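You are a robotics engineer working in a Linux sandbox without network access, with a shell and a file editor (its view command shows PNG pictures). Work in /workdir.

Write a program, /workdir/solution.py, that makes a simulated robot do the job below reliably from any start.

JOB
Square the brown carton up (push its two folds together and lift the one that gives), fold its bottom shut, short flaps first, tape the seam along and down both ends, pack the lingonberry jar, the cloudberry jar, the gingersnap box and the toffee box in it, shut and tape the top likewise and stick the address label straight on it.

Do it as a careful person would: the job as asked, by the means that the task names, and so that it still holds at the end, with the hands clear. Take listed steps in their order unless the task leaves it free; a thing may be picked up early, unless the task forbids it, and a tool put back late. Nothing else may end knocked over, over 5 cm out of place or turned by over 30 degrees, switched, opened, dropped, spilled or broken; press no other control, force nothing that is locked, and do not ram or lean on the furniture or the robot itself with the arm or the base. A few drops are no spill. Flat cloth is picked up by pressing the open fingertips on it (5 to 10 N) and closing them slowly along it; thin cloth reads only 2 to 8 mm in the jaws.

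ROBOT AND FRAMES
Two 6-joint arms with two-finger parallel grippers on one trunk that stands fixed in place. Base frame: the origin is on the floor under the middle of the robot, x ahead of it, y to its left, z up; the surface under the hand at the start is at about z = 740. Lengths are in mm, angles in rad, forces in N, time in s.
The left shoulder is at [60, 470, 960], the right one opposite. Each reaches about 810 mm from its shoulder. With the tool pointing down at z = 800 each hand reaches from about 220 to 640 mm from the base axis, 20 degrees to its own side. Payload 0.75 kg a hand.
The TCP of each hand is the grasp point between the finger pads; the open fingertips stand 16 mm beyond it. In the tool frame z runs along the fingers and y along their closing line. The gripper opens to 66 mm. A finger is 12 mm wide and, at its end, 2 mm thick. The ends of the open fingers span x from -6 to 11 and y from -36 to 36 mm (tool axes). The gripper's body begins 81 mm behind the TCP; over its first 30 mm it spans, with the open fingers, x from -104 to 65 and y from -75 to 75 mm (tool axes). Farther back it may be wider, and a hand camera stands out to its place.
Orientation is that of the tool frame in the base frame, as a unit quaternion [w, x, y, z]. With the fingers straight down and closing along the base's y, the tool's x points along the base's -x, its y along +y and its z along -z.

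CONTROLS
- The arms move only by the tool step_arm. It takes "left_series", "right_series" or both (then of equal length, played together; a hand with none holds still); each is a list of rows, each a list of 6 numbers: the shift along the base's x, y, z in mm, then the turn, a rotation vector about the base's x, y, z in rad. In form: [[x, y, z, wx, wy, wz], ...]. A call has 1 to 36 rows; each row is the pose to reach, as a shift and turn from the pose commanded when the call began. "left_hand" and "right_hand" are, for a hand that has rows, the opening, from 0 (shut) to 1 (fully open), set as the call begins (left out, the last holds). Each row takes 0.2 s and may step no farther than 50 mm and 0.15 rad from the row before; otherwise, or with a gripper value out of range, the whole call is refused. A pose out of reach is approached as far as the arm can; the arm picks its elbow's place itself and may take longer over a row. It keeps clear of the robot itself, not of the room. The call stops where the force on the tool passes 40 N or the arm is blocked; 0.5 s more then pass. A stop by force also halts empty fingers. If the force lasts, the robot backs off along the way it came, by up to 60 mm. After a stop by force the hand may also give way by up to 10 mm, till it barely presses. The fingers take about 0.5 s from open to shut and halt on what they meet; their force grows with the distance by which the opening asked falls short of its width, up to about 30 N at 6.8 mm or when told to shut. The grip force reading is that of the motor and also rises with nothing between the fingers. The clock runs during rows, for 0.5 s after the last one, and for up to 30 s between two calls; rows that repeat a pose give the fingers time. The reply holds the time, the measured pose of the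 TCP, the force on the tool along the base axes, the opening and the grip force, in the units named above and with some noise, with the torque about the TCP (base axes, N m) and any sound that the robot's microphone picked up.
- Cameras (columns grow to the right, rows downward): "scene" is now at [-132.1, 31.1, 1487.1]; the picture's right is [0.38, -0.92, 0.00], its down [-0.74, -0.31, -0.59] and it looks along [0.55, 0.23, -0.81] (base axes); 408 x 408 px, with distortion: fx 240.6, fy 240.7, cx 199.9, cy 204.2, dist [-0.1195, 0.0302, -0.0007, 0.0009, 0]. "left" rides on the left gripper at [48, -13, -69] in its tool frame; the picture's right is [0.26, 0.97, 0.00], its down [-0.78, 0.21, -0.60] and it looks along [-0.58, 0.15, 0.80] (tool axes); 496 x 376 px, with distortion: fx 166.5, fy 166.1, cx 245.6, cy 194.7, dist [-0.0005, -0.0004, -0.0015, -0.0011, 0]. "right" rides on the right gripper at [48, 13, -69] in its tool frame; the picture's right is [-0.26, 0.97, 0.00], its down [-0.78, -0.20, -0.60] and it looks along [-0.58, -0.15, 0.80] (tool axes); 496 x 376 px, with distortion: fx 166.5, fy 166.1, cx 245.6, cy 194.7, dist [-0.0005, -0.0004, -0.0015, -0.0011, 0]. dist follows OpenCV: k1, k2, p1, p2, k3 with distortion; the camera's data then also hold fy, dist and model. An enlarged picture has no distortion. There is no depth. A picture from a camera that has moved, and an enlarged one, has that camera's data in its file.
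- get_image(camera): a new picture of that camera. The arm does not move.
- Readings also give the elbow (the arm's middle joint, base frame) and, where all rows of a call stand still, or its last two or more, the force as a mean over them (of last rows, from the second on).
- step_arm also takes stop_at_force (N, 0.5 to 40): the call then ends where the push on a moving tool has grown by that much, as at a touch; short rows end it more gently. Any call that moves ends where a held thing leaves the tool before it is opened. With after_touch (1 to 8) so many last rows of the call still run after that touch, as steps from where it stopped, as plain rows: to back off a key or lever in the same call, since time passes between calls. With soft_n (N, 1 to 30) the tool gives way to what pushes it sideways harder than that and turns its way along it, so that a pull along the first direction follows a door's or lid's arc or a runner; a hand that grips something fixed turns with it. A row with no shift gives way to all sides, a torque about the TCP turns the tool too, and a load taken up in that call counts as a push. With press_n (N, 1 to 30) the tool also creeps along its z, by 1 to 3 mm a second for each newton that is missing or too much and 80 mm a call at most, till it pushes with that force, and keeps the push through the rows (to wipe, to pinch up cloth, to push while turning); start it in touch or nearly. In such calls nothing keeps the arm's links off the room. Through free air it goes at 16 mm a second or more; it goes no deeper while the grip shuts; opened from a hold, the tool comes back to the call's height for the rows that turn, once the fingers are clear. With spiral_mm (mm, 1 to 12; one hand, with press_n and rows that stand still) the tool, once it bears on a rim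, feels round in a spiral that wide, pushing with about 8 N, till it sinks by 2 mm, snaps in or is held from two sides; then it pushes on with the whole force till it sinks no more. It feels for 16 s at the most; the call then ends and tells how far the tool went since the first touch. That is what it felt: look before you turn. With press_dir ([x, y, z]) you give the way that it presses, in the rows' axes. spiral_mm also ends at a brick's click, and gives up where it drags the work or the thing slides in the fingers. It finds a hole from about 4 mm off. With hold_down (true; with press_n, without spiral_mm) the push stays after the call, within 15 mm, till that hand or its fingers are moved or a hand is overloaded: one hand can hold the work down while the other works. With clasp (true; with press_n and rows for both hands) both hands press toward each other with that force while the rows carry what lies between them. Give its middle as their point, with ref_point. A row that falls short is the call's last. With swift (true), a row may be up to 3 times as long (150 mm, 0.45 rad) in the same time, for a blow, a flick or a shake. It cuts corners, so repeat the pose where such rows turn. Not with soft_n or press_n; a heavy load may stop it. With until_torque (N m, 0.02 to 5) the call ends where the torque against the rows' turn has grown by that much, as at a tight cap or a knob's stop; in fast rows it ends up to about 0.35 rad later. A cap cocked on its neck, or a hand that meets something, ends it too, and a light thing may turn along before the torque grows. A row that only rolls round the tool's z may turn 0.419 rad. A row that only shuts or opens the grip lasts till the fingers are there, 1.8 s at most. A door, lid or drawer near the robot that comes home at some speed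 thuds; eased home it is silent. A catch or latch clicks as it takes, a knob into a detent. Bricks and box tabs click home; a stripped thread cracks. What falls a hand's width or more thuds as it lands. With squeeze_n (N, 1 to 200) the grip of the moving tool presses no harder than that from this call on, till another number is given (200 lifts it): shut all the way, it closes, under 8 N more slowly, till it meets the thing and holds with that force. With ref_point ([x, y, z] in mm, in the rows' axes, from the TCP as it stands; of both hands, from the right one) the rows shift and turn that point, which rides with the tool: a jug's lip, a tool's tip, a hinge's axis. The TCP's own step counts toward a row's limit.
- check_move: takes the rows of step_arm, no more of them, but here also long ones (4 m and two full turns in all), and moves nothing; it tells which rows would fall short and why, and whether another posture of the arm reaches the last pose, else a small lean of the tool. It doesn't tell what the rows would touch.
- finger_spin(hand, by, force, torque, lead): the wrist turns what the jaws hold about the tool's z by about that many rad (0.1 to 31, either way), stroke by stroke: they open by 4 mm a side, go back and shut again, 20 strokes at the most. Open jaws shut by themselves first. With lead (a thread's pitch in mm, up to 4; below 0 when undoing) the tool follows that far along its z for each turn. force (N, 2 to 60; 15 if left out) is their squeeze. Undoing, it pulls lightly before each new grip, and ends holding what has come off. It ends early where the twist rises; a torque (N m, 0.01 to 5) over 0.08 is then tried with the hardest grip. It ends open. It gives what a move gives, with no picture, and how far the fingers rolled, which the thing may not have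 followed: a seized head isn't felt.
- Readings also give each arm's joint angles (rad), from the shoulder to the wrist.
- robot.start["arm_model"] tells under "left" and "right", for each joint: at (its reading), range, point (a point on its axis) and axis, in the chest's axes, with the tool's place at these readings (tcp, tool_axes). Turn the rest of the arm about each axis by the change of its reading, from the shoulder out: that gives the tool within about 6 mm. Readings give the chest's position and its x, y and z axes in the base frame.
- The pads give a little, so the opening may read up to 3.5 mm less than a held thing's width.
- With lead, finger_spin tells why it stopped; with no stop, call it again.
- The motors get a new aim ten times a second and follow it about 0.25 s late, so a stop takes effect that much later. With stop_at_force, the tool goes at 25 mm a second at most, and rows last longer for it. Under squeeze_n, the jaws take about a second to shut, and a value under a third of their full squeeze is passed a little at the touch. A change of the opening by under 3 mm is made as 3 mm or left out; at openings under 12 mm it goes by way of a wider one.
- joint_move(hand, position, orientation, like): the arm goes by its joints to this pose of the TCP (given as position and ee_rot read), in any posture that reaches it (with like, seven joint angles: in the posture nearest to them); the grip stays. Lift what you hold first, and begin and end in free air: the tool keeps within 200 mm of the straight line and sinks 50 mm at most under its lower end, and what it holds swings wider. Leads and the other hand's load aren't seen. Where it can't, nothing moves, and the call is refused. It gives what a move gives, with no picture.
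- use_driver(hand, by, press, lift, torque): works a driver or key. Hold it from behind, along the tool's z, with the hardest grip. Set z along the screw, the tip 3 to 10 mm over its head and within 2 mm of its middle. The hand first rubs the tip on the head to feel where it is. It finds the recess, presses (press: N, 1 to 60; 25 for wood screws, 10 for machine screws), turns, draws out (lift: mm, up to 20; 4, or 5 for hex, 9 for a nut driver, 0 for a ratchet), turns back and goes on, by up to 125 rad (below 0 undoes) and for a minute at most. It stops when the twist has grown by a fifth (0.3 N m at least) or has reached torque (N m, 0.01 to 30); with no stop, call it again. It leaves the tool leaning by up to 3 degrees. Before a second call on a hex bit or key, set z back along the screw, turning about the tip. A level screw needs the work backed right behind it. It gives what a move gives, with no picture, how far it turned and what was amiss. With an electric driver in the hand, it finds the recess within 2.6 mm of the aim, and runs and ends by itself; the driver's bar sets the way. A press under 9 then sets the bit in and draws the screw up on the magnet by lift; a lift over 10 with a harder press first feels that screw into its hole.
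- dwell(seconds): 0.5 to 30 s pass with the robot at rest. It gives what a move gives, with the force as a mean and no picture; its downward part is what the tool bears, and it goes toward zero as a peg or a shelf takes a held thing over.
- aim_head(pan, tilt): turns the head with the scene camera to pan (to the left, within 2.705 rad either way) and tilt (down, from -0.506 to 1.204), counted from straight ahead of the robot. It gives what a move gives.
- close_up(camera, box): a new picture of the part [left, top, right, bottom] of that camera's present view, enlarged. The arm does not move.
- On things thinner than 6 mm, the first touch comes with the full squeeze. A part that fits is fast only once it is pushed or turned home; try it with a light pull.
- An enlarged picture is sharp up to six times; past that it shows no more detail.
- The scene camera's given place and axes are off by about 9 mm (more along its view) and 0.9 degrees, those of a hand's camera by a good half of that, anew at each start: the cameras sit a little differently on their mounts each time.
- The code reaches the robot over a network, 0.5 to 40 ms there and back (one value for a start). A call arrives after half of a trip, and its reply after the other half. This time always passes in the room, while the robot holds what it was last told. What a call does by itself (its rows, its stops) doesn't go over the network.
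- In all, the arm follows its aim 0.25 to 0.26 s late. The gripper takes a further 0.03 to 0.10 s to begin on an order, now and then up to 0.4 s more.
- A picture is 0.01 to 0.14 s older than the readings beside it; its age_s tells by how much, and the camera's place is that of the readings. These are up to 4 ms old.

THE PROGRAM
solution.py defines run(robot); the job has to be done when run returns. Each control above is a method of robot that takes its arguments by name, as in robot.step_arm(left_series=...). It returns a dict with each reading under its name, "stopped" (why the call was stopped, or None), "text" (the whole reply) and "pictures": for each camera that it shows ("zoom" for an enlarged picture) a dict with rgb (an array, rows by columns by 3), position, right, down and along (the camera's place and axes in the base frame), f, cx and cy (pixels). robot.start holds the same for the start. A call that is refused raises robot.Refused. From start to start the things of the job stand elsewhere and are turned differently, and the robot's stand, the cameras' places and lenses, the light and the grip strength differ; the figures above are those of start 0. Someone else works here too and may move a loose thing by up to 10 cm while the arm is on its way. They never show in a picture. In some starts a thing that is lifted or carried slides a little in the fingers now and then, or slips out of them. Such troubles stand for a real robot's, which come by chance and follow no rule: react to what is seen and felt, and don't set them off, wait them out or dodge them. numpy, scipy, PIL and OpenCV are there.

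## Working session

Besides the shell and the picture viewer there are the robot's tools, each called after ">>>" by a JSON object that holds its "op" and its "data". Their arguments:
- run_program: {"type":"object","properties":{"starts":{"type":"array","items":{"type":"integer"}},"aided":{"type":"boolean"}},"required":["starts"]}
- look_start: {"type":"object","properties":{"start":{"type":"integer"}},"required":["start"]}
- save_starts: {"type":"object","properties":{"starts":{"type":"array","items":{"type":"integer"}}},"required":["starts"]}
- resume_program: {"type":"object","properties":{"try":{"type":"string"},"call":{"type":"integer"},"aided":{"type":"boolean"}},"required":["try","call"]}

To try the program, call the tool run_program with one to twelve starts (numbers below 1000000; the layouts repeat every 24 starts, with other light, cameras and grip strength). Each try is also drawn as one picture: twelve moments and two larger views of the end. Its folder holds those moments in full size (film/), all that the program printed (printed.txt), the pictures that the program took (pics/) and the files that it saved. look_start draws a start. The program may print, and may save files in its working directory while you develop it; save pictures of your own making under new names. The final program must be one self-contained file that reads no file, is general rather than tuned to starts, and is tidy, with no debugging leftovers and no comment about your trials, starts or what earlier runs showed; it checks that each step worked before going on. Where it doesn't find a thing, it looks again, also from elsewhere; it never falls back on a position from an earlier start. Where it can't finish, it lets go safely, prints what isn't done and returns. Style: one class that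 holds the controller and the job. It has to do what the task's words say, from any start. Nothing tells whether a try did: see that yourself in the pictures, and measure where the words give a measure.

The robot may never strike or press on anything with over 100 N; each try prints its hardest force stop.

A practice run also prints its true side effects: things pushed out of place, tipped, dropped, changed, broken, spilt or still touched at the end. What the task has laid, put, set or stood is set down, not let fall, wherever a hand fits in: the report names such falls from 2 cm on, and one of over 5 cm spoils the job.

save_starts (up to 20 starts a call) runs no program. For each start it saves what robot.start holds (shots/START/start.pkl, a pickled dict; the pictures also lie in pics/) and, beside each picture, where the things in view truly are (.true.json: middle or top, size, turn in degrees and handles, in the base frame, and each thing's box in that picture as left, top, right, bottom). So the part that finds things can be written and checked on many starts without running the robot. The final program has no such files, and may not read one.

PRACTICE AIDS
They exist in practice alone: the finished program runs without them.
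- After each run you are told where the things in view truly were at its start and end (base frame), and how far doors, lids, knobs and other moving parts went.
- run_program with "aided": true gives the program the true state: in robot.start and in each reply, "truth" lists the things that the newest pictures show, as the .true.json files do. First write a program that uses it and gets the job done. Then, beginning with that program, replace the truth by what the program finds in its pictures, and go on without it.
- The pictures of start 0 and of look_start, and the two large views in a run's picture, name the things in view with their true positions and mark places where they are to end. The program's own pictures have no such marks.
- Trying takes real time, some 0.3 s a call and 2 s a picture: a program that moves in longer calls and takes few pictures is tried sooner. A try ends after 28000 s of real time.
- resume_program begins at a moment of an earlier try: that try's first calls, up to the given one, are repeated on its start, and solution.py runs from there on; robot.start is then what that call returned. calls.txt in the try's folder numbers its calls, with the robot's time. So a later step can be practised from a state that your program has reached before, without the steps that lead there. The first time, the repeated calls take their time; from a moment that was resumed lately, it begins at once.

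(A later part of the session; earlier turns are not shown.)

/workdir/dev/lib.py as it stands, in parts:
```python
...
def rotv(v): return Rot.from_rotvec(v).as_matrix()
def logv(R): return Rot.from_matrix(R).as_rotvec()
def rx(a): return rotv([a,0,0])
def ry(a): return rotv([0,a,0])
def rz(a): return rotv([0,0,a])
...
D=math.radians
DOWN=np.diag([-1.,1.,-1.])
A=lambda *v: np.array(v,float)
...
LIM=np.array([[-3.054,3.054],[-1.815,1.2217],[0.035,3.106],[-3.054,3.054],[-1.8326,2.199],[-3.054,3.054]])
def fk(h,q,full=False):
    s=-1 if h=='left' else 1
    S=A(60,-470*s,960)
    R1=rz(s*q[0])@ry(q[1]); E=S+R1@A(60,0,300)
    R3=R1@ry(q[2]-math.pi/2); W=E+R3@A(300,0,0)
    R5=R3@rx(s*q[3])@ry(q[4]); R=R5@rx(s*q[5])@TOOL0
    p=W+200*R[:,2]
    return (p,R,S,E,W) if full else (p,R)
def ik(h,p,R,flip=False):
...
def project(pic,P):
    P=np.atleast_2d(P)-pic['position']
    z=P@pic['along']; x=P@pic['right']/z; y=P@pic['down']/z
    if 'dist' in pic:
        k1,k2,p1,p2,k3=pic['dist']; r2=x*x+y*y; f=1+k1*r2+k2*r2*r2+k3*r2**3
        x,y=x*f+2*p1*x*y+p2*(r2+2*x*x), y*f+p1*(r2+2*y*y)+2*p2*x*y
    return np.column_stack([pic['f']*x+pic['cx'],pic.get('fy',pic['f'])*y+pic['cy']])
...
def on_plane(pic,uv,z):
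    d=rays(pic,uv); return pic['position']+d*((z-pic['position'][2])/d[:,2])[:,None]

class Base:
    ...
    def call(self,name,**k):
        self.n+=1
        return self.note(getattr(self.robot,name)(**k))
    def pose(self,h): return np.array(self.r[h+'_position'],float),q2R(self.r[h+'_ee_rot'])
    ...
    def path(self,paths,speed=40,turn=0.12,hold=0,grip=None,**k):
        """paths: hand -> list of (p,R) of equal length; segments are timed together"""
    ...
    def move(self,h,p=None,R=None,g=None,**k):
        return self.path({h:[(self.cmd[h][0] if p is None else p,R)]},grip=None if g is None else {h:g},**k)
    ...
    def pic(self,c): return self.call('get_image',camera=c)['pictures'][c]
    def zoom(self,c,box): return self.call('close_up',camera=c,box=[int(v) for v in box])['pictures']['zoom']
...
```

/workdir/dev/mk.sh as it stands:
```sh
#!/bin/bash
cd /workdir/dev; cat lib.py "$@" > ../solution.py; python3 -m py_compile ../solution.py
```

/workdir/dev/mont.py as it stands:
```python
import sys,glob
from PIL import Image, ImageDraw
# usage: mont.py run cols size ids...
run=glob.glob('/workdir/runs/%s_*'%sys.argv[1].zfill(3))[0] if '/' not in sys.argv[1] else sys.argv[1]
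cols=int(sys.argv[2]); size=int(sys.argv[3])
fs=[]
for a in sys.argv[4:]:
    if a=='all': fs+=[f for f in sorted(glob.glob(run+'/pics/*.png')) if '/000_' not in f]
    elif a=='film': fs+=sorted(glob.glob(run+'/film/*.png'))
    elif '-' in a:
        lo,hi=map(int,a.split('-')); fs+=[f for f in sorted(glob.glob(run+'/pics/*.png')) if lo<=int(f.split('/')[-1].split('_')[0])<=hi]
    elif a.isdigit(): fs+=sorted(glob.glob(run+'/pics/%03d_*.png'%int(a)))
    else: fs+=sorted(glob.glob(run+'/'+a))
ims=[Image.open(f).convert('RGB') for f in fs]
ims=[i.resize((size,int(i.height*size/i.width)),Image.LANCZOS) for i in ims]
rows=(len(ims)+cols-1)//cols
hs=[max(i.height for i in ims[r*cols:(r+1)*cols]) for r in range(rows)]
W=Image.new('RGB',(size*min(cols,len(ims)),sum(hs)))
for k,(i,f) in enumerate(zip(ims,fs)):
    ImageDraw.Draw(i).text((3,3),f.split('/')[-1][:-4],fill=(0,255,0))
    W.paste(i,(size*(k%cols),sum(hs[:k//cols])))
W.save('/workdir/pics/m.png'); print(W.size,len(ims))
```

```bash
cd /workdir/dev; python3 mont.py 6 3 560 'pics/*zoom.png'
```

```text
(1680, 1680) 9
```

View /workdir/pics/m.png

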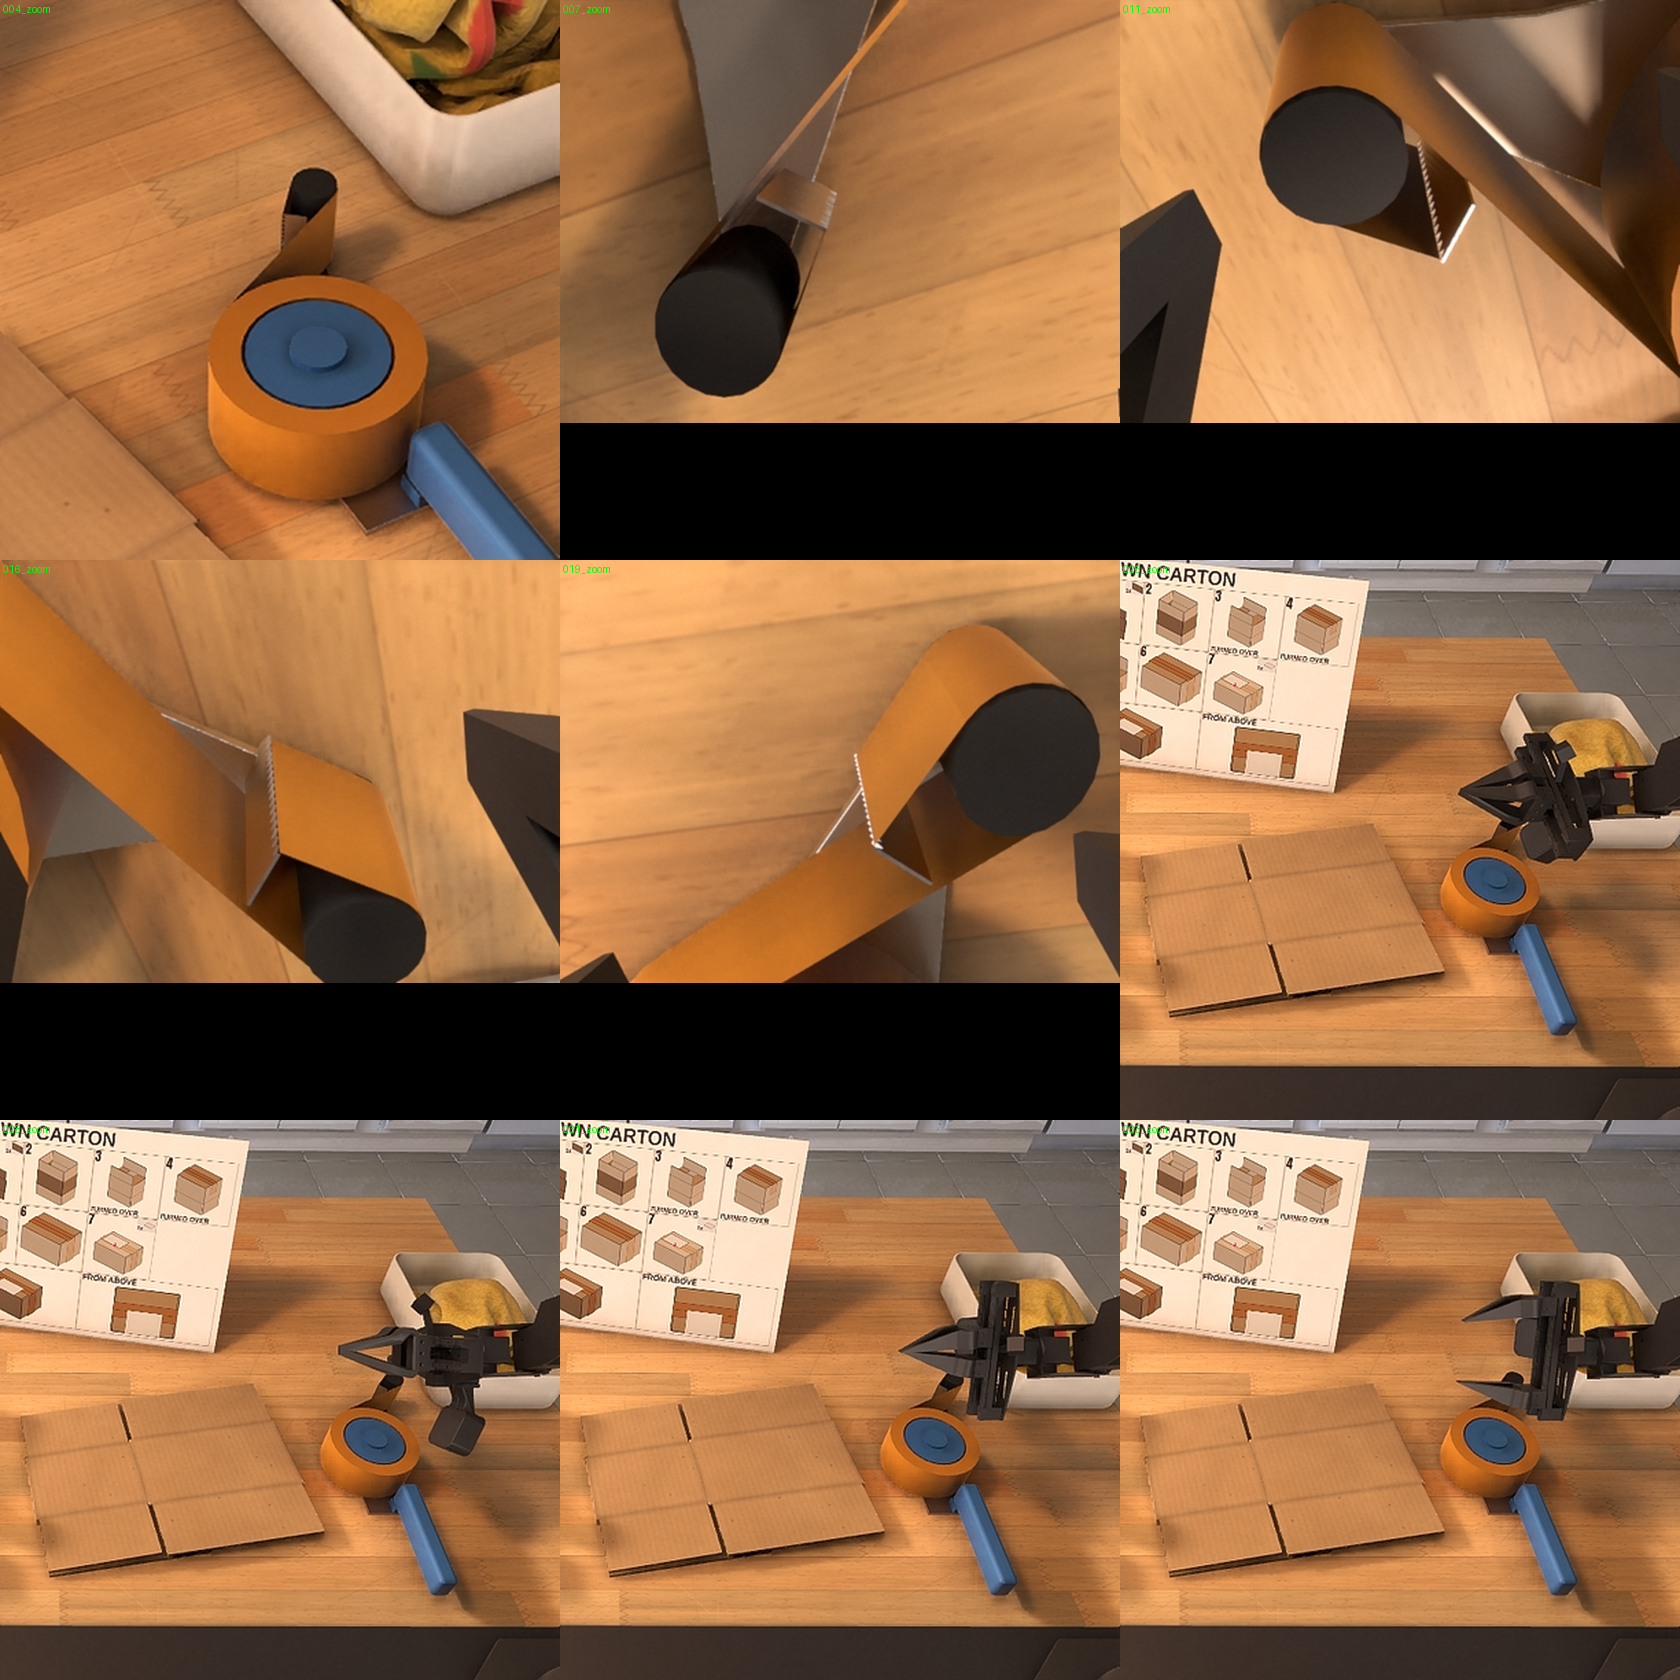

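```bash
cd /workdir/dev; cat > tools.py <<'EOF'
from lib import *
import glob
from PIL import Image, ImageDraw
def rundir(n): return glob.glob('/workdir/runs/%03d_*'%n)[0]
def loadpic(f):
    f=f[:-4] if f.endswith('.png') else f
    p={k:(np.array(v) if isinstance(v,list) else v) for k,v in json.load(open(f+'.json')).items()}
    p['rgb']=np.array(Image.open(f+'.png').convert('RGB')); return p
def rp(n,i): return loadpic(glob.glob(rundir(n)+'/pics/%03d_*.png'%i)[0])
def ortho(pic,o,ex,ey,W,H,s=1.0):
    u,v=np.meshgrid(np.arange(W),np.arange(H))
    P=o+u.reshape(-1,1)*s*np.asarray(ex)+v.reshape(-1,1)*s*np.asarray(ey)
    uv=project(pic,P).astype(np.float32); uv[(P-pic['position'])@pic['along']<1]=-10
    return cv2.remap(pic['rgb'],uv[:,0].reshape(H,W),uv[:,1].reshape(H,W),cv2.INTER_CUBIC)
def save(im,name='m'): Image.fromarray(im).save('/workdir/pics/%s.png'%name)
EOF
python3 -c "
from tools import *
ims=[]
for n,i in [(5,6),(5,9),(6,7),(6,19),(6,4)]:
    p=rp(n,i)
    im=ortho(p,A(230,-339,794),[1,0,0],[0,-1,0],900,400,0.4)
    for x in range(250,590,25): cv2.line(im,(int((x-230)/.4),0),(int((x-230)/.4),400),(0,255,0) if x%50==0 else (0,120,0),1); cv2.putText(im,str(x),(int((x-230)/.4),12),0,.35,(255,255,255))
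    for y in range(-350,-500,-25): cv2.line(im,(0,int((-339-y)/.4)),(900,int((-339-y)/.4)),(0,120,0),1); cv2.putText(im,str(y),(0,int((-339-y)/.4)),0,.35,(255,255,255))
    ims.append(im)
ims.append(ims[0]*0)
save(np.vstack([np.hstack(ims[i:i+2]) for i in (0,2,4)]))
"
```

```text
(no output)
```

View /workdir/pics/m.png

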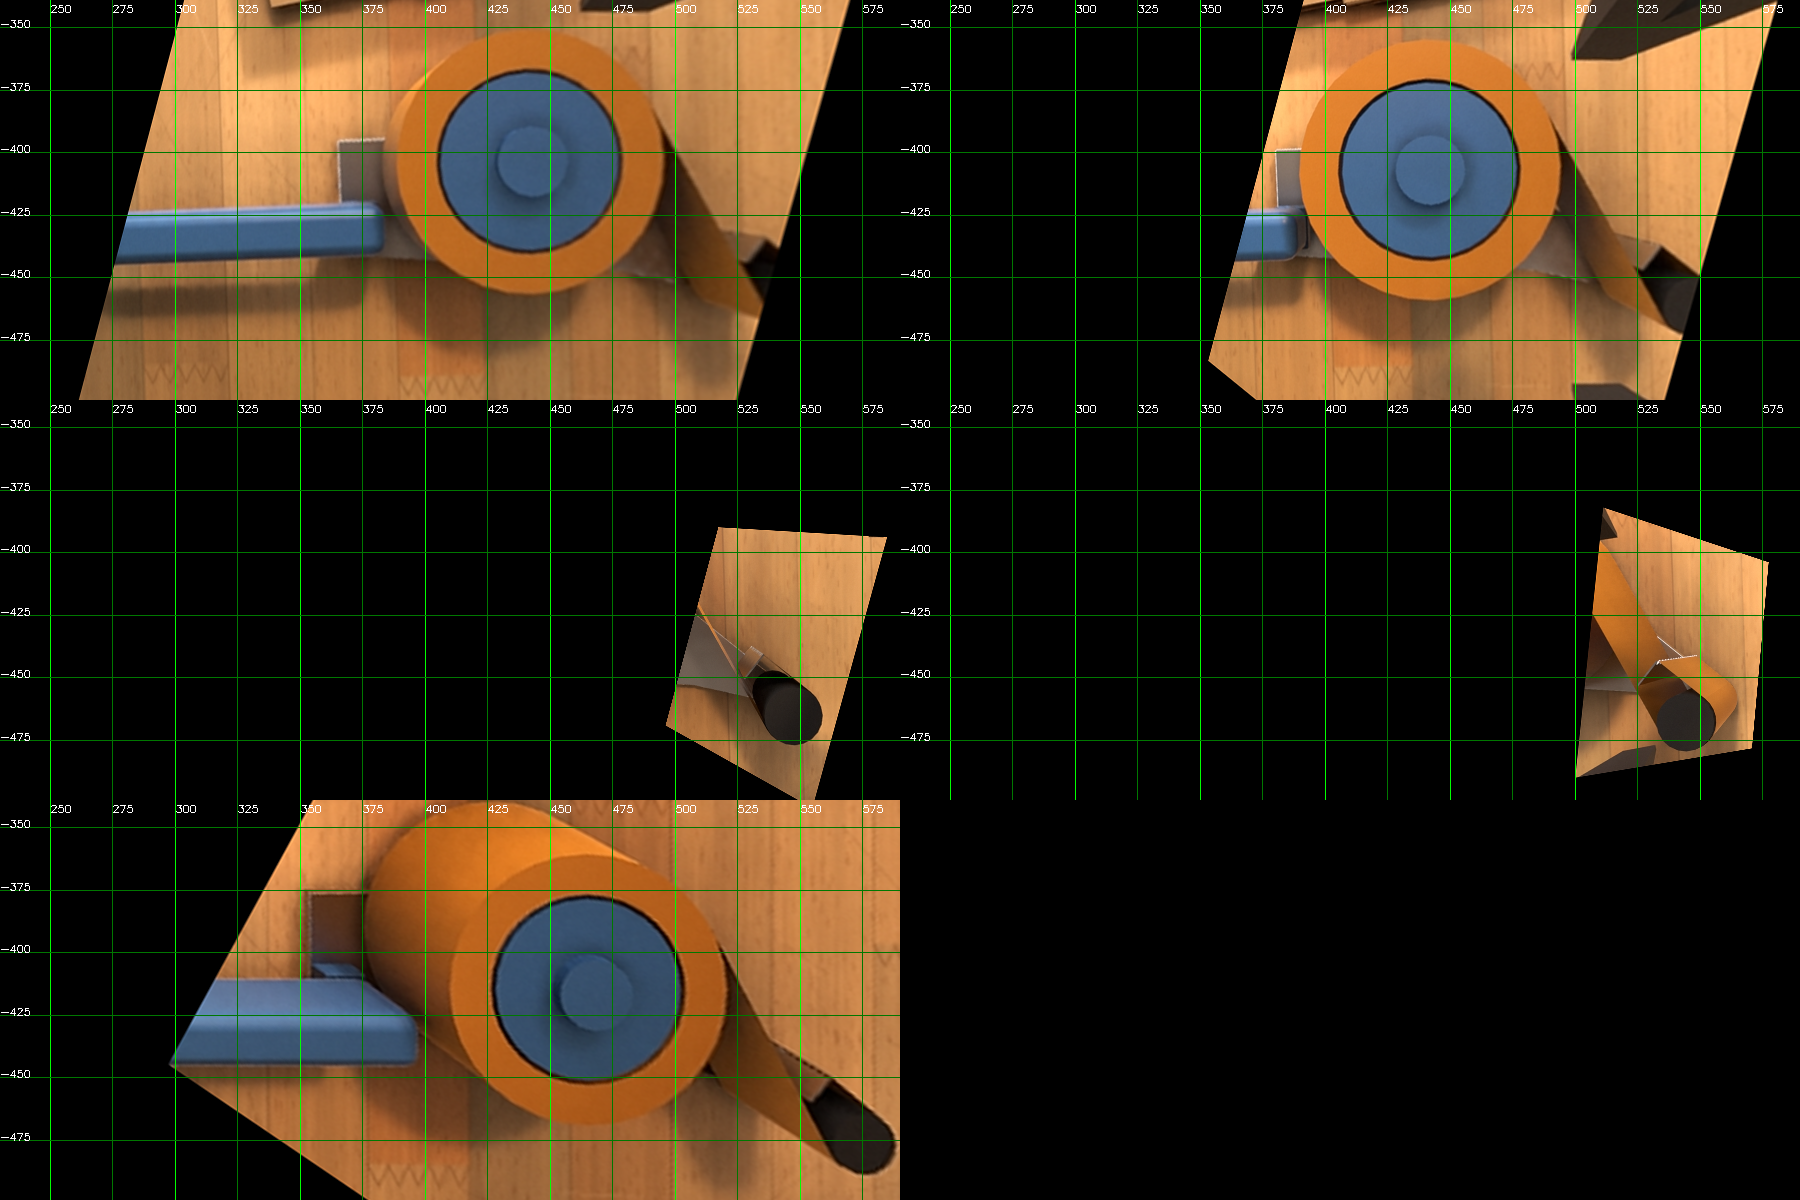

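```bash
cd /workdir/dev; cat > e2.py <<'EOF'
def toolR(az,el,roll):
    """tool z heading az, pointing el below the horizon; roll 0 has the camera side (+x) underneath"""
    return rz(D(az))@ry(D(el-90))@DOWN@rz(D(roll))
def run(robot):
    b=Base(robot); log=[]
    b.path({'left':[(A(200,520,1080),DOWN)],'right':[(A(200,-520,1080),DOWN)]})
    b.call('aim_head',pan=0,tilt=0.85)
    s=b.pic('scene'); log.append(('scene',s,None))
    for l in (40,150,260):
        log.append(('zoom',b.zoom('scene',[l,125,l+120,245]),None))
    rng=np.random.default_rng(1)
    for h,sg in (('right',-1),('left',1)):
        k=0
        while k<26:
            p=A(rng.uniform(280,500),sg*rng.uniform(-20,400),rng.uniform(870,980))
            R=toolR(-sg*rng.uniform(0,100),rng.uniform(35,100),rng.uniform(-100,100))
            q=ik(h,p,R)
            if q is None or (q<LIM[:,0]+.1).any() or (q>LIM[:,1]-.1).any() or q[4]<0.3 or abs(q[3])>1.5: continue
            if (R@A(-.58,0,.8))[2]>-0.5: continue
            k+=1
            b.move(h,p,R,hold=1)
            if k%2:
                for it in range(1):
                    pp,RR=b.pose(h); b.move(h,b.cmd[h][0]+p-pp,R@RR.T@b.cmd[h][1],hold=1)
            pic=b.pic(h)
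            log.append((h,pic,{k_:v for k_,v in b.r.items() if k_.startswith(h)}|{'cmd':b.cmd[h],'aim':(p,R)}))
        b.move(h,A(200,sg*520,1080),DOWN)
    pickle.dump((log,b.truth),open('cal.pkl','wb'))
EOF
./mk.sh e2.py
```

```text
(no output)
```

>>> {"op": "run_program", "data": {"starts": [8,20], "aided": true}}

```text
start 8: the program ran to its end; ended at 223 s after 142 calls; force stops 0; side effects: none; picture: runs/007_start8/film.png
truly, at the start (base frame, mm): brown carton middle [442.0, -133.0, 742.0], turned -89.0 degrees; lingonberry jar middle [321.0, 153.0, 781.0], turned 87.0 degrees; brown carton inside top [398.0, -134.0, 813.0], turned -89.0 degrees; cloudberry jar middle [327.0, 263.0, 781.0], turned 87.0 degrees; gingersnap box middle [408.0, 148.0, 768.0], turned 87.0 degrees; toffee box middle [414.0, 258.0, 765.0], turned 87.0 degrees; address label middle [518.0, 76.0, 815.0], turned -84.0 degrees; preserve board middle [366.0, 206.0, 744.0], turned 87.0 degrees; label feeder middle [544.0, 79.0, 777.0], turned -84.0 degrees; brown carton left bottom flap middle [360.0, -105.0, 748.0], turned to 0.0 degrees (shut 90.0, open 0.0); brown carton front bottom flap middle [356.0, -135.0, 742.0], turned to 0.0 degrees (shut 90.0, open 0.0); brown carton back bottom flap middle [359.0, -275.0, 751.0], turned to 0.0 degrees (shut 90.0, open 0.0); brown carton left wall middle [442.0, -103.0, 748.0], turned to 2.0 degrees (shut 90.0, open 0.0); brown carton back wall middle [445.0, -273.0, 751.0], turned to 178.0 degrees (shut 90.0, open 0.0); brown carton left top flap middle [524.0, -102.0, 748.0], turned to 0.0 degrees (shut 90.0, open 0.0); brown carton front top flap middle [529.0, -132.0, 742.0], turned to 0.0 degrees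 (shut 90.0, open 0.0)
truly, at the end (base frame, mm): lingonberry jar middle [321.0, 153.0, 781.0], turned 87.0 degrees; brown carton inside top [398.0, -134.0, 813.0], turned -89.0 degrees; cloudberry jar middle [327.0, 263.0, 781.0], turned 87.0 degrees; gingersnap box middle [408.0, 148.0, 768.0], turned 87.0 degrees; toffee box middle [414.0, 258.0, 765.0], turned 87.0 degrees; address label middle [518.0, 76.0, 815.0], turned -84.0 degrees; yellow t-shirt middle [657.0, -769.0, 781.0], its own corners (two of the hem, then the upper outer ends) [[661.0, -833.0, 745.0], [661.0, -780.0, 745.0], [760.0, -749.0, 745.0], [581.0, -826.0, 745.0]], the middle of its top edge [668.0, -704.0, 746.0], 18% lying open; blue tape gun middle [427.0, -540.0, 769.0], turned -9.0 degrees; washing tub middle [670.0, -777.0, 775.0], turned 0.0 degrees; parcel leaflet middle [754.0, -229.0, 873.0], turned -105.0 degrees; brown carton back top flap middle [531.0, -272.0, 751.0], turned to 0.0 degrees (shut 90.0, open 0.0)
truly, parts that move: brown carton left bottom flap turns from 90 (shut) to 0 (open) degrees: 0 at the start, 0 to 0 on the way, 0 at the end; brown carton front bottom flap turns from 90 (shut) to 0 (open) degrees: 0 at the start, 0 to 0 on the way, 0 at the end; brown carton back bottom flap turns from 90 (shut) to 0 (open) degrees: 0 at the start, 0 to 0 on the way, 0 at the end; brown carton left wall turns from 90 (shut) to 0 (open) degrees: 2 at the start, 2 to 2 on the way, 2 at the end; brown carton back wall turns from 90 (shut) to 0 (open) degrees: 178 at the start, 178 to 178 on the way, 178 at the end; brown carton left top flap turns from 90 (shut) to 0 (open) degrees: 0 at the start, 0 to 0 on the way, 0 at the end; brown carton front top flap turns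 from 90 (shut) to 0 (open) degrees: 0 at the start, 0 to 0 on the way, 0 at the end; brown carton back top flap turns from 90 (shut) to 0 (open) degrees: 0 at the start, 0 to 0 on the way, 0 at the end

start 20: the program ran to its end; ended at 224 s after 142 calls; force stops 0; side effects: none; picture: runs/007_start20/film.png
truly, at the start (base frame, mm): brown carton middle [438.0, -160.0, 742.0], turned -75.0 degrees; lingonberry jar middle [434.0, 190.0, 781.0], turned -93.0 degrees; brown carton inside top [395.0, -171.0, 813.0], turned -75.0 degrees; cloudberry jar middle [429.0, 80.0, 781.0], turned -93.0 degrees; gingersnap box middle [347.0, 194.0, 768.0], turned -93.0 degrees; toffee box middle [342.0, 84.0, 765.0], turned -93.0 degrees; address label middle [537.0, 179.0, 815.0], turned -87.0 degrees; preserve board middle [389.0, 137.0, 744.0], turned -93.0 degrees; brown carton left bottom flap middle [351.0, -152.0, 748.0], turned to 0.0 degrees (shut 90.0, open 0.0); brown carton front bottom flap middle [355.0, -182.0, 742.0], turned to 0.0 degrees (shut 90.0, open 0.0); brown carton left wall middle [430.0, -131.0, 748.0], turned to 2.0 degrees (shut 90.0, open 0.0); brown carton back bottom flap middle [391.0, -317.0, 751.0], turned to 0.0 degrees (shut 90.0, open 0.0); brown carton left top flap middle [510.0, -110.0, 748.0], turned to 0.0 degrees (shut 90.0, open 0.0); label feeder middle [563.0, 180.0, 777.0], turned -87.0 degrees; brown carton front top flap middle [522.0, -138.0, 742.0], turned to 0.0 degrees (shut 90.0, open 0.0); brown carton back wall middle [474.0, -295.0, 751.0], turned to 178.0 degrees (shut 90.0, open 0.0)
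truly, at the end (base frame, mm): brown carton middle [438.0, -160.0, 742.0], turned -75.0 degrees; lingonberry jar middle [434.0, 190.0, 781.0], turned -93.0 degrees; brown carton inside top [395.0, -171.0, 813.0], turned -75.0 degrees; cloudberry jar middle [429.0, 80.0, 781.0], turned -93.0 degrees; gingersnap box middle [347.0, 194.0, 768.0], turned -93.0 degrees; toffee box middle [342.0, 84.0, 765.0], turned -93.0 degrees; address label middle [537.0, 179.0, 815.0], turned -87.0 degrees; yellow t-shirt middle [657.0, -719.0, 781.0], its own corners (two of the hem, then the upper outer ends) [[661.0, -783.0, 745.0], [661.0, -730.0, 745.0], [761.0, -698.0, 745.0], [582.0, -776.0, 745.0]], the middle of its top edge [669.0, -653.0, 746.0], 18% lying open; blue tape gun middle [461.0, -491.0, 769.0], turned 1.0 degrees; washing tub middle [670.0, -727.0, 775.0], turned 0.0 degrees; brown carton back top flap middle [558.0, -273.0, 751.0], turned to 0.0 degrees (shut 90.0, open 0.0); parcel leaflet middle [761.0, -209.0, 873.0], turned -91.0 degrees; brown carton back wall middle [474.0, -295.0, 751.0], turned to 178.0 degrees (shut 90.0, open 0.0); brown carton back bottom flap middle [391.0, -317.0, 751.0], turned to 0.0 degrees (shut 90.0, open 0.0)
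truly, parts that move: brown carton left bottom flap turns from 90 (shut) to 0 (open) degrees: 0 at the start, 0 to 0 on the way, 0 at the end; brown carton front bottom flap turns from 90 (shut) to 0 (open) degrees: 0 at the start, 0 to 0 on the way, 0 at the end; brown carton left wall turns from 90 (shut) to 0 (open) degrees: 2 at the start, 2 to 2 on the way, 2 at the end; brown carton back bottom flap turns from 90 (shut) to 0 (open) degrees: 0 at the start, 0 to 0 on the way, 0 at the end; brown carton left top flap turns from 90 (shut) to 0 (open) degrees: 0 at the start, 0 to 0 on the way, 0 at the end; brown carton front top flap turns from 90 (shut) to 0 (open) degrees: 0 at the start, 0 to 0 on the way, 0 at the end; brown carton back wall turns from 90 (shut) to 0 (open) degrees: 178 at the start, 178 to 178 on the way, 178 at the end; brown carton back top flap turns from 90 (shut) to 0 (open) degrees: 0 at the start, 0 to 0 on the way, 0 at the end
```

```bash
cd /workdir/dev; cat > cal.py <<'EOF'
from tools import *
from scipy.optimize import least_squares
import sys
S=1.5
O=A(950,650,740); EX=A(0,-1,0); EY=A(-1,0,0); W=1000; H=520
def moved(pic,x):
    R=rotv(x[3:]); q=dict(pic); q['position']=pic['position']+x[:3]
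    for k in ('right','down','along'): q[k]=R@pic[k]
    return q
def feat(im):
    f=im.astype(np.float32)+4
    ok=((f[...,0]>f[...,1]*1.08)&(f[...,1]>f[...,2]*1.08)&(f[...,0]>50)).astype(np.uint8)
    ok=cv2.erode(ok,np.ones((5,5),np.uint8)).astype(np.float32)
    g=np.log(f[...,1]+f[...,2])
    bl=lambda a,s: cv2.GaussianBlur(a*ok,(0,0),s)/(cv2.GaussianBlur(ok,(0,0),s)+1e-4)
    return np.clip(bl(g,1.0)-bl(g,6),-.1,.1)*ok,ok
def match(ref,rok,im,ok,R=14,Q=25,step=14):
    out=[]
    for v in range(R+Q,H-R-Q,step):
        for u in range(R+Q,W-R-Q,step):
            if ok[v-R:v+R+1,u-R:u+R+1].mean()<.95 or rok[v-R:v+R+1,u-R:u+R+1].mean()<.6: continue
            c=cv2.matchTemplate(ref[v-R-Q:v+R+Q+1,u-R-Q:u+R+Q+1],im[v-R:v+R+1,u-R:u+R+1],cv2.TM_CCOEFF_NORMED)
            _,m,_,(i,j)=cv2.minMaxLoc(c)
            if m<.6 or i in(0,2*Q) or j in(0,2*Q): continue
            cxx=2*m-c[j,i-1]-c[j,i+1]; cyy=2*m-c[j-1,i]-c[j+1,i]
            if min(cxx,cyy)<0.012: continue
            out.append((u,v,u+i-Q+.5*(c[j,i+1]-c[j,i-1])/cxx,v+j-Q+.5*(c[j+1,i]-c[j-1,i])/cyy))
    return np.array(out).reshape(-1,4)
def w3(uv): return O+uv[:,:1]*S*EX+uv[:,1:2]*S*EY
def process(run):
    log,truth=pickle.load(open(f'/workdir/runs/{run}/cal.pkl','rb'))
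    zs=[p for k,p,_ in log if k=='zoom']; sc=log[0][1]
    mos=np.zeros((H,W,3),np.uint8)
    for z in zs:
        o=ortho(z,O,EX,EY,W,H,S); m=cv2.erode((o.sum(2)>0).astype(np.uint8),np.ones((5,5),np.uint8))>0; mos[m]=o[m]
    c=truth['carton']; cv2.fillPoly(mos,[np.array([[(650-P[1])/S,(950-P[0])/S] for P in [A(*c['centre'])+rz(D(c['yaw']))@A(a,b,0) for a,b in((-115,-135),(255,-135),(255,135),(-115,135))]]).astype(np.int32)],(0,0,0))
    ref,rok=feat(mos); res=[]
    for h,pic,r in log:
        if r is None: continue
        x=np.zeros(6); good=None
        for it,Q in enumerate((22,8,4)):
            cur=moved(pic,x); im,ok=feat(ortho(cur,O,EX,EY,W,H,S))
            u,v=np.meshgrid(np.arange(W),np.arange(H)); ok[np.hypot(650-u*S-cur['position'][1],950-v*S-cur['position'][0])>2.0*(cur['position'][2]-740)]=0
            m=match(ref,rok,im,ok,Q=Q)
            if len(m)<10: good=None; break
            uv=project(cur,w3(m[:,:2])); P=w3(m[:,2:])
            f=lambda x,k=slice(None): np.r_[(project(moved(pic,x),P[k])-uv[k]).ravel(),x[:3]/30,x[3:]/.1]
            if it==0:
                Hh,inl=cv2.estimateAffine2D(m[:,:2],m[:,2:],ransacReprojThreshold=3)
                x=least_squares(f,x,args=(inl[:,0]>0,),loss='cauchy',x_scale=[1,1,1,.004,.004,.004]).x
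            x=least_squares(f,x,loss='cauchy',f_scale=.6,x_scale=[1,1,1,.004,.004,.004]).x
            e=np.linalg.norm(project(moved(pic,x),P)-uv,axis=1); good=e<1.0
        if good is None or good.sum()<15: print(h,'fail'); continue
        print(h,good.sum(),len(good),x[:3],np.degrees(x[3:]),'%.2f'%e[good].std())
        pic={k:v for k,v in pic.items() if k!='rgb'}
        res.append((h,pic,r,uv[good],project(sc,P[good])))
    pickle.dump(({k:v for k,v in sc.items() if k!='rgb'},res,truth),open(f'{run}.pkl','wb'))
    save(mos,'mos')
if __name__=='__main__':
    for r in sys.argv[1:]: process(r)
EOF
time python3 cal.py 007_start8 | head -60;  python3 cal.py 007_start20 | grep -c fail
```

```text
0Traceback (most recent call last):
  File "/workdir/dev/cal.py", line 60, in <module>
    for r in sys.argv[1:]: process(r)
                           ~~~~~~~^^^
  File "/workdir/dev/cal.py", line 49, in process
    Hh,inl=cv2.estimateAffine2D(m[:,:2],m[:,2:],ransacReprojThreshold=3)
           ~~~~~~~~~~~~~~~~~~~~^^^^^^^^^^^^^^^^^^^^^^^^^^^^^^^^^^^^^^^^^
cv2.error: OpenCV(4.12.0) /io/opencv/modules/calib3d/src/ptsetreg.cpp:1022: error: (-215:Assertion failed) count >= 0 && to.checkVector(2) == count in function 'estimateAffine2D'


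real	0m1.240s
user	0m1.198s
sys	0m0.323s
Traceback (most recent call last):
  File "/workdir/dev/cal.py", line 60, in <module>
    for r in sys.argv[1:]: process(r)
                           ~~~~~~~^^^
  File "/workdir/dev/cal.py", line 49, in process
    Hh,inl=cv2.estimateAffine2D(m[:,:2],m[:,2:],ransacReprojThreshold=3)
           ~~~~~~~~~~~~~~~~~~~~^^^^^^^^^^^^^^^^^^^^^^^^^^^^^^^^^^^^^^^^^
cv2.error: OpenCV(4.12.0) /io/opencv/modules/calib3d/src/ptsetreg.cpp:1022: error: (-215:Assertion failed) count >= 0 && to.checkVector(2) == count in function 'estimateAffine2D'
```

```bash
cd /workdir/dev; sed -i 's/estimateAffine2D(m\[:,:2\],m\[:,2:\]/estimateAffine2D(m[:,:2].copy(),m[:,2:].copy()/' cal.py; time python3 cal.py 007_start8 | head -60;  python3 cal.py 007_start20 | grep -c fail
```

```text
right fail
right fail
right 59 65 [-2.37 12.79 -7.4 ] [ 0.03 -4.2   3.95] 0.24
right fail
right 51 55 [-1.73 14.94 -6.07] [-0.32 -4.38  4.38] 0.24
right fail
right 26 29 [-9.94 22.86 -6.62] [ 1.19 -3.81  3.51] 0.23
right 28 32 [-17.57  19.74  -2.44] [-0.37 -3.37  4.43] 0.17
right 50 60 [ 3.07 32.6  -7.14] [-2.   -3.09  4.83] 0.22
right fail
right fail
right fail
right 24 36 [ 3.83 21.01 -9.55] [-2.59 -3.02  4.05] 0.22
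right 27 33 [-10.2   17.27  -7.14] [-1.64 -3.61  4.73] 0.28
right fail
right 49 56 [-9.14 34.15 -1.97] [-2.33 -3.19  4.98] 0.24
right 19 28 [16.66 29.97  3.08] [-3.09 -1.74  4.57] 0.21
right fail
right fail
right 54 62 [-20.14  27.34  -4.5 ] [-2.13 -3.74  4.16] 0.18
right 35 45 [-17.27  28.71  -4.4 ] [-2.26 -3.47  4.38] 0.23
right 34 43 [-16.71  28.17  -4.47] [-2.23 -3.45  4.37] 0.23
right fail
right 22 24 [-12.38  25.21  26.61] [-0.21 -6.74  3.07] 0.22
right 36 41 [-21.06  22.55  -3.35] [-1.29 -3.36  3.68] 0.19
right 37 38 [-10.06  28.67  -5.79] [-4.2  -2.39  3.74] 0.21
left 105 110 [-13.13   4.7   -8.2 ] [0.62 1.22 1.27] 0.22
left 41 44 [-10.93   2.86  -7.61] [-0.19  0.87  1.14] 0.20
left 48 49 [-10.46   1.48  -8.28] [0.03 0.9  1.26] 0.22
left 47 50 [-10.47   1.8   -7.69] [-0.12  0.83  1.24] 0.21
left 46 50 [-5.47  2.02 -8.32] [0.44 0.27 1.09] 0.22
left 161 168 [-16.63  -4.06  -7.94] [-0.33  1.12  0.5 ] 0.20
left 55 59 [-7.31  2.37 -9.64] [1.12 0.78 1.47] 0.22
left 130 132 [-16.19   6.83 -13.58] [0.31 1.65 0.83] 0.21
left 110 112 [-11.92  -1.12 -11.93] [-0.16  0.8   1.08] 0.21
left 107 111 [-12.39  -1.62 -11.62] [-0.25  0.78  0.99] 0.17
left 99 106 [-12.32  -1.41 -11.71] [-0.27  0.81  1.02] 0.20
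left 126 131 [-8.07  9.26 -6.73] [0.79 0.12 1.17] 0.21
left 93 102 [-7.19  8.83 -6.82] [0.94 0.15 1.14] 0.24
left 119 127 [-13.25   5.12  -6.19] [0.14 0.25 0.96] 0.23
left 76 81 [-5.65 -1.65 -9.74] [-0.22 -0.02  0.96] 0.21
left 177 185 [-10.8    1.48  -8.75] [-0.43  0.54  0.77] 0.21
left 15 18 [ 5.05  7.52 -7.73] [-0.24 -0.07  1.08] 0.21
left 152 157 [-6.81  8.35 -8.26] [0.31 0.06 0.87] 0.19
left 40 43 [ -3.49   3.97 -12.14] [1.61 0.42 1.64] 0.20
left 174 184 [-5.17  8.6  -6.97] [0.35 0.21 1.07] 0.23
left 113 117 [-6.77  2.19 -6.46] [-0.36  0.38  0.86] 0.23
left 169 174 [-4.71  7.6  -6.14] [0.45 0.17 1.04] 0.23
left 78 78 [-10.15   6.17  -7.44] [0.85 0.71 1.2 ] 0.23
left 151 163 [-13.09   1.52 -10.61] [-0.6   0.43  0.88] 0.21
left 69 74 [-5.41  9.17 -5.58] [0.66 0.28 1.12] 0.25
left 91 101 [-11.66   1.69  -9.29] [0.17 0.07 1.15] 0.20
2
real	0m18.506s
user	0m32.970s
sys	0m1.861s
/workdir/dev/tools.py:13: RuntimeWarning: overflow encountered in cast
  uv=project(pic,P).astype(np.float32); uv[(P-pic['position'])@pic['along']<1]=-10
```

```bash
cd /workdir/dev; cat > fit.py <<'EOF'
from cal import *
CAMP={'left':A(48,-13,-69),'right':A(48,13,-69)}
def axes(h,q):
    s=-1 if h=='left' else 1
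    p,R,S,E,Wr=fk(h,q,True)
    R1=rz(s*q[0])@ry(q[1]); R3=R1@ry(q[2]-math.pi/2); R4=R3@rx(s*q[3])
    return np.array([[0,0,s],R1[:,1],R1[:,1],s*R3[:,0],R4[:,1],s*R[:,2]]),np.array([S,S,E,Wr,Wr,Wr]),p,R,S,E,Wr
def grav(h,q):
    ax,pt,p,R,S,E,Wr=axes(h,q)
    ms=[(0.8,S+(E-S)*.7,1),(0.35,E+(Wr-E)*.35,2),(0.4,E+(Wr-E)*.8,3),(0.12,Wr+R[:,2]*45,4),(0.6,Wr+R@A(-10,0,100),5)]
    return np.array([sum(ax[j]@np.cross((c-pt[j])/1000,A(0,0,-9.81*m)) for m,c,k in ms if k>=j) for j in range(6)])
def campose(h,pic,r,dq,mount):
    q=np.delete(np.array(r[h+'_joint angles']),2)
    p0,R0=fk(h,q); p1,R1=fk(h,q+dq)
    o=dict(pic); o['position']=p1+R1@(R0.T@(pic['position']-p0)+mount[:3])
    M=R1@rotv(mount[3:])@R0.T
    for k in('right','down','along'): o[k]=M@pic[k]
    return o
def fit(run,mode):
    sc,res,truth=pickle.load(open(run+'.pkl','rb'))
    data=[]
    for h,pic,r,uv,us in res:
        q=np.delete(np.array(r[h+'_joint angles']),2); k=np.linspace(0,len(uv)-1,20).astype(int)
        qc=ik(h,*r['cmd']); 
        data.append((h,pic,r,uv[k],us[k],grav(h,q),np.zeros(6) if qc is None else qc-q))
    NP=30
    def dq(a,g,e): return a[:6]+(a[12:18]*g if 'g' in mode else 0)+(a[18:24]*np.tanh(g/A(.3,.3,.3,.05,.05,.02)) if 'b' in mode else 0)+(a[24:30]*np.tanh(e/.003) if 'e' in mode else 0)
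    def f(x):
        s=moved(sc,x[:6]); o=[]
        for h,pic,r,uv,us,g,e in data:
            a=x[6:6+NP] if h=='left' else x[6+NP:]
            o.append((project(campose(h,pic,r,dq(a,g,e),a[6:12]),on_plane(s,us,740))-uv).ravel()/3)
        pr=np.r_[[.04]*6,[3]*3,[.007]*3,[.02]*6,[.02]*6,[.02]*6]
        return np.r_[np.concatenate(o),x/np.r_[[7]*3,[.012]*3,pr,pr]]
    x=least_squares(f,np.zeros(6+2*NP),loss='soft_l1',f_scale=.5,x_scale='jac').x
    print(run,mode,'rms px %.2f'%(3*np.sqrt(np.mean(f(x)[:-len(x)]**2))),'scene',x[:3],np.degrees(x[3:6]))
    for h,a in (('left',x[6:6+NP]),('right',x[6+NP:])):
        print(h,'off',np.degrees(a[:6]),'mount',a[6:9],np.degrees(a[9:12]))
        for m,sl in (('g',slice(12,18)),('b',slice(18,24)),('e',slice(24,30))):
            if m in mode: print('   ',m,np.degrees(a[sl]))
        E=[];T=[]
        s=moved(sc,x[:6])
        for hh,pic,r,uv,us,g,e in data:
            if hh!=h: continue
            c=campose(h,pic,r,dq(a,g,e),a[6:12]); P=on_plane(s,us,740)
            y=least_squares(lambda y:(project(moved(c,y),P)-uv).ravel(),np.zeros(6),x_scale=[1,1,1,.004,.004,.004]).x
            q=np.delete(np.array(r[h+'_joint angles']),2); p1,R1=fk(h,q+dq(a,g,e)); p0,R0=fk(h,q)
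            E.append(np.r_[y[:3]+np.cross(y[3:],p1-c['position']),np.degrees(y[3:])]); T.append(np.r_[p1-p0,np.degrees(logv(R1@R0.T))])
        print('    tcp resid median abs',np.median(np.abs(E),0),'tcp err mean',np.mean(T,0),'sd',np.std(T,0))
if __name__=='__main__':
  for run in sys.argv[1:]:
    for mode in ('','g','gb','gbe'): fit(run,mode)
EOF
export OMP_NUM_THREADS=1; (python3 fit.py 007_start8 > a.txt &  python3 fit.py 007_start20 > b.txt; wait); cat a.txt b.txt
```

```text
007_start8  rms px 1.38 scene [-13.18  -2.74  22.13] [-0.08 -0.29 -0.34]
left off [-0.69 -0.28  0.41 -0.03  0.33  0.1 ] mount [2.8  4.46 0.43] [-0.53 -0.01 -0.03]
    tcp resid median abs [0.35 0.68 0.51 0.15 0.09 0.06] tcp err mean [-0.25  6.24 -0.14  0.19  0.38  0.79] sd [1.5  1.03 0.52 0.13 0.06 0.1 ]
right off [ 1.84 -0.06  0.05 -3.28 -2.65 -1.5 ] mount [-7.32 -0.82 -2.23] [ 0.02  0.03 -0.02]
    tcp resid median abs [0.74 0.87 0.45 0.16 0.21 0.05] tcp err mean [ 4.27  9.03  2.34 -1.75 -3.81  3.92] sd [2.94 3.26 2.03 1.19 0.48 0.43]
007_start8 g rms px 1.30 scene [-13.12  -3.46  22.36] [-0.04 -0.28 -0.36]
left off [-0.7   0.41  0.36 -0.01  0.54  0.07] mount [ 3.37  4.16 -2.21] [-0.58 -0.09 -0.03]
    g [ 0.   -0.02 -0.13 -0.7  -0.73 -0.01]
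    tcp resid median abs [0.64 0.44 0.44 0.14 0.17 0.04] tcp err mean [ 1.17  5.56 -2.14  0.29  0.57  0.78] sd [1.44 1.29 0.41 0.25 0.14 0.1 ]
right off [ 1.81 -0.36 -0.18 -3.26 -2.63 -1.47] mount [-7.49 -0.92 -0.87] [-0.    0.01 -0.02]
    g [-0.    0.01  0.11  0.38  0.3   0.03]
    tcp resid median abs [0.88 1.   0.64 0.22 0.24 0.05] tcp err mean [ 3.79  8.56  3.51 -1.71 -3.84  3.87] sd [2.77 3.28 2.02 1.2  0.49 0.42]
007_start8 gb rms px 1.28 scene [-12.93  -3.91  22.46] [-0.02 -0.28 -0.37]
left off [-0.68  0.38  0.19 -0.    0.55  0.07] mount [ 3.38  4.21 -2.28] [-0.58 -0.09 -0.03]
    g [-0.   -0.02 -0.11 -0.41 -0.53  0.04]
    b [ 0.    0.09  0.05 -0.06 -0.05 -0.02]
    tcp resid median abs [0.65 0.48 0.44 0.15 0.16 0.04] tcp err mean [ 1.32  5.33 -2.19  0.28  0.56  0.76] sd [1.41 1.29 0.42 0.26 0.14 0.1 ]
right off [ 1.81 -0.32 -0.   -3.27 -2.64 -1.45] mount [-7.45 -0.84 -0.75] [ 0.01  0.01 -0.02]
    g [0.   0.01 0.07 0.12 0.57 0.01]
    b [-0.   -0.08 -0.    0.04 -0.08  0.  ]
    tcp resid median abs [1.01 1.11 0.75 0.19 0.24 0.06] tcp err mean [ 3.71  8.38  3.54 -1.72 -3.86  3.85] sd [2.75 3.27 2.08 1.2  0.49 0.43]
007_start8 gbe rms px 1.23 scene [-12.84  -5.13  21.65] [ 0.07 -0.27 -0.42]
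left off [-0.63  0.44  0.14 -0.    0.55  0.04] mount [ 3.26  4.49 -2.4 ] [-0.54 -0.1  -0.03]
    g [-0.   -0.02 -0.12 -0.36 -0.84  0.03]
    b [-0.    0.1   0.03 -0.05 -0.01 -0.01]
    e [ 0.02  0.06  0.05 -0.04 -0.03  0.01]
    tcp resid median abs [0.81 0.65 0.4  0.15 0.16 0.05] tcp err mean [ 1.32  4.78 -2.34  0.3   0.56  0.67] sd [1.36 1.27 0.56 0.27 0.15 0.1 ]
right off [ 1.83 -0.51 -0.23 -3.28 -2.63 -1.3 ] mount [-8.05 -1.04 -0.63] [ 0.01  0.06 -0.02]
    g [-0.    0.02  0.2   0.33  1.01 -0.  ]
    b [-0.   -0.12 -0.06  0.   -0.1   0.01]
    e [-0.02 -0.14 -0.03  0.02  0.    0.07]
    tcp resid median abs [0.97 0.95 0.85 0.23 0.21 0.07] tcp err mean [ 3.04  8.31  3.37 -1.72 -3.76  3.75] sd [2.76 3.18 2.1  1.18 0.55 0.42]
007_start20  rms px 2.31 scene [  2.68  -5.21 -15.01] [ 0.54 -0.38 -0.54]
left off [ 1.24 -0.2   0.55 -1.96 -2.72 -0.08] mount [  3.38   3.59 -10.17] [ 0.17  0.18 -0.02]
    tcp resid median abs [0.45 0.9  0.61 0.27 0.09 0.06] tcp err mean [ 3.36 -7.36  0.52  0.57 -2.68 -2.2 ] sd [1.92 3.29 2.38 0.8  0.43 0.69]
right off [-0.15  0.89 -1.   -1.7   2.05 -1.13] mount [ 3.95 -2.28 -6.8 ] [-0.03  0.8  -0.  ]
    tcp resid median abs [0.82 0.6  0.59 0.12 0.23 0.07] tcp err mean [ 1.47 -6.35 -3.03 -2.43  0.44  1.29] sd [2.39 1.53 1.48 0.3  0.79 0.65]
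007_start20 g rms px 2.17 scene [  2.73  -3.78 -14.17] [ 0.44 -0.35 -0.45]
left off [ 1.16 -1.26  0.84 -1.97 -2.96 -0.05] mount [ 2.94  3.65 -7.43] [ 0.17  0.22 -0.02]
    g [0.   0.05 0.13 0.61 0.67 0.1 ]
    tcp resid median abs [0.54 1.17 0.5  0.34 0.11 0.08] tcp err mean [ 1.44 -5.63  2.61  0.46 -2.85 -2.1 ] sd [2.17 3.32 2.4  0.92 0.43 0.7 ]
right off [-0.1   1.43  0.24 -1.71  2.33 -1.21] mount [ 3.88 -2.03 -8.16] [-0.    0.86 -0.  ]
    g [ 0.   -0.   -0.57 -0.21  0.34 -0.02]
    tcp resid median abs [0.99 0.72 0.55 0.15 0.31 0.09] tcp err mean [ 2.5  -5.11 -3.85 -2.53  0.54  1.41] sd [2.23 1.75 1.59 0.34 0.82 0.7 ]
007_start20 gb rms px 2.08 scene [  3.18  -1.63 -13.83] [ 0.34 -0.32 -0.44]
left off [ 1.1  -1.28  0.78 -1.97 -3.01 -0.07] mount [ 2.78  3.65 -6.94] [ 0.17  0.23 -0.02]
    g [-0.    0.06  0.16  0.69  0.89 -0.03]
    b [-0.   -0.23  0.17  0.01 -0.03  0.04]
    tcp resid median abs [0.67 1.17 0.54 0.32 0.14 0.09] tcp err mean [ 0.97 -4.9   2.79  0.46 -2.85 -2.07] sd [2.24 3.32 2.37 0.94 0.44 0.71]
right off [-0.07  1.33  0.11 -1.7   2.24 -1.26] mount [ 3.34 -1.83 -9.03] [ 0.01  0.97 -0.01]
    g [-0.   -0.   -0.6  -0.07 -0.62  0.  ]
    b [ 0.    0.23  0.03 -0.03  0.31  0.07]
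    tcp resid median abs [1.   0.99 0.96 0.17 0.39 0.09] tcp err mean [ 2.84 -4.49 -4.16 -2.52  0.54  1.48] sd [2.22 1.82 1.7  0.35 0.83 0.72]
007_start20 gbe rms px 2.05 scene [  3.51  -1.56 -13.92] [ 0.34 -0.3  -0.43]
left off [ 1.12 -1.27  0.81 -1.96 -2.98 -0.09] mount [ 2.62  3.48 -6.72] [ 0.14  0.23 -0.02]
    g [ 0.    0.06  0.15  0.72  1.07 -0.03]
    b [ 0.   -0.23  0.17  0.01 -0.04  0.09]
    e [-0.03 -0.01  0.    0.03 -0.02  0.02]
    tcp resid median abs [0.68 1.2  0.56 0.3  0.14 0.09] tcp err mean [ 0.86 -4.88  2.93  0.45 -2.82 -2.06] sd [2.25 3.34 2.39 0.94 0.44 0.7 ]
right off [-0.06  1.32  0.13 -1.7   2.19 -1.27] mount [ 3.48 -1.91 -9.16] [ 0.01  0.96 -0.01]
    g [-0.    0.   -0.6  -0.16 -0.63 -0.01]
    b [ 0.    0.23  0.03 -0.03  0.33  0.03]
    e [ 0.01  0.01  0.03  0.02 -0.02 -0.05]
    tcp resid median abs [0.97 0.95 0.94 0.17 0.39 0.12] tcp err mean [ 2.8  -4.38 -4.43 -2.52  0.54  1.51] sd [2.21 1.84 1.76 0.36 0.84 0.71]
```

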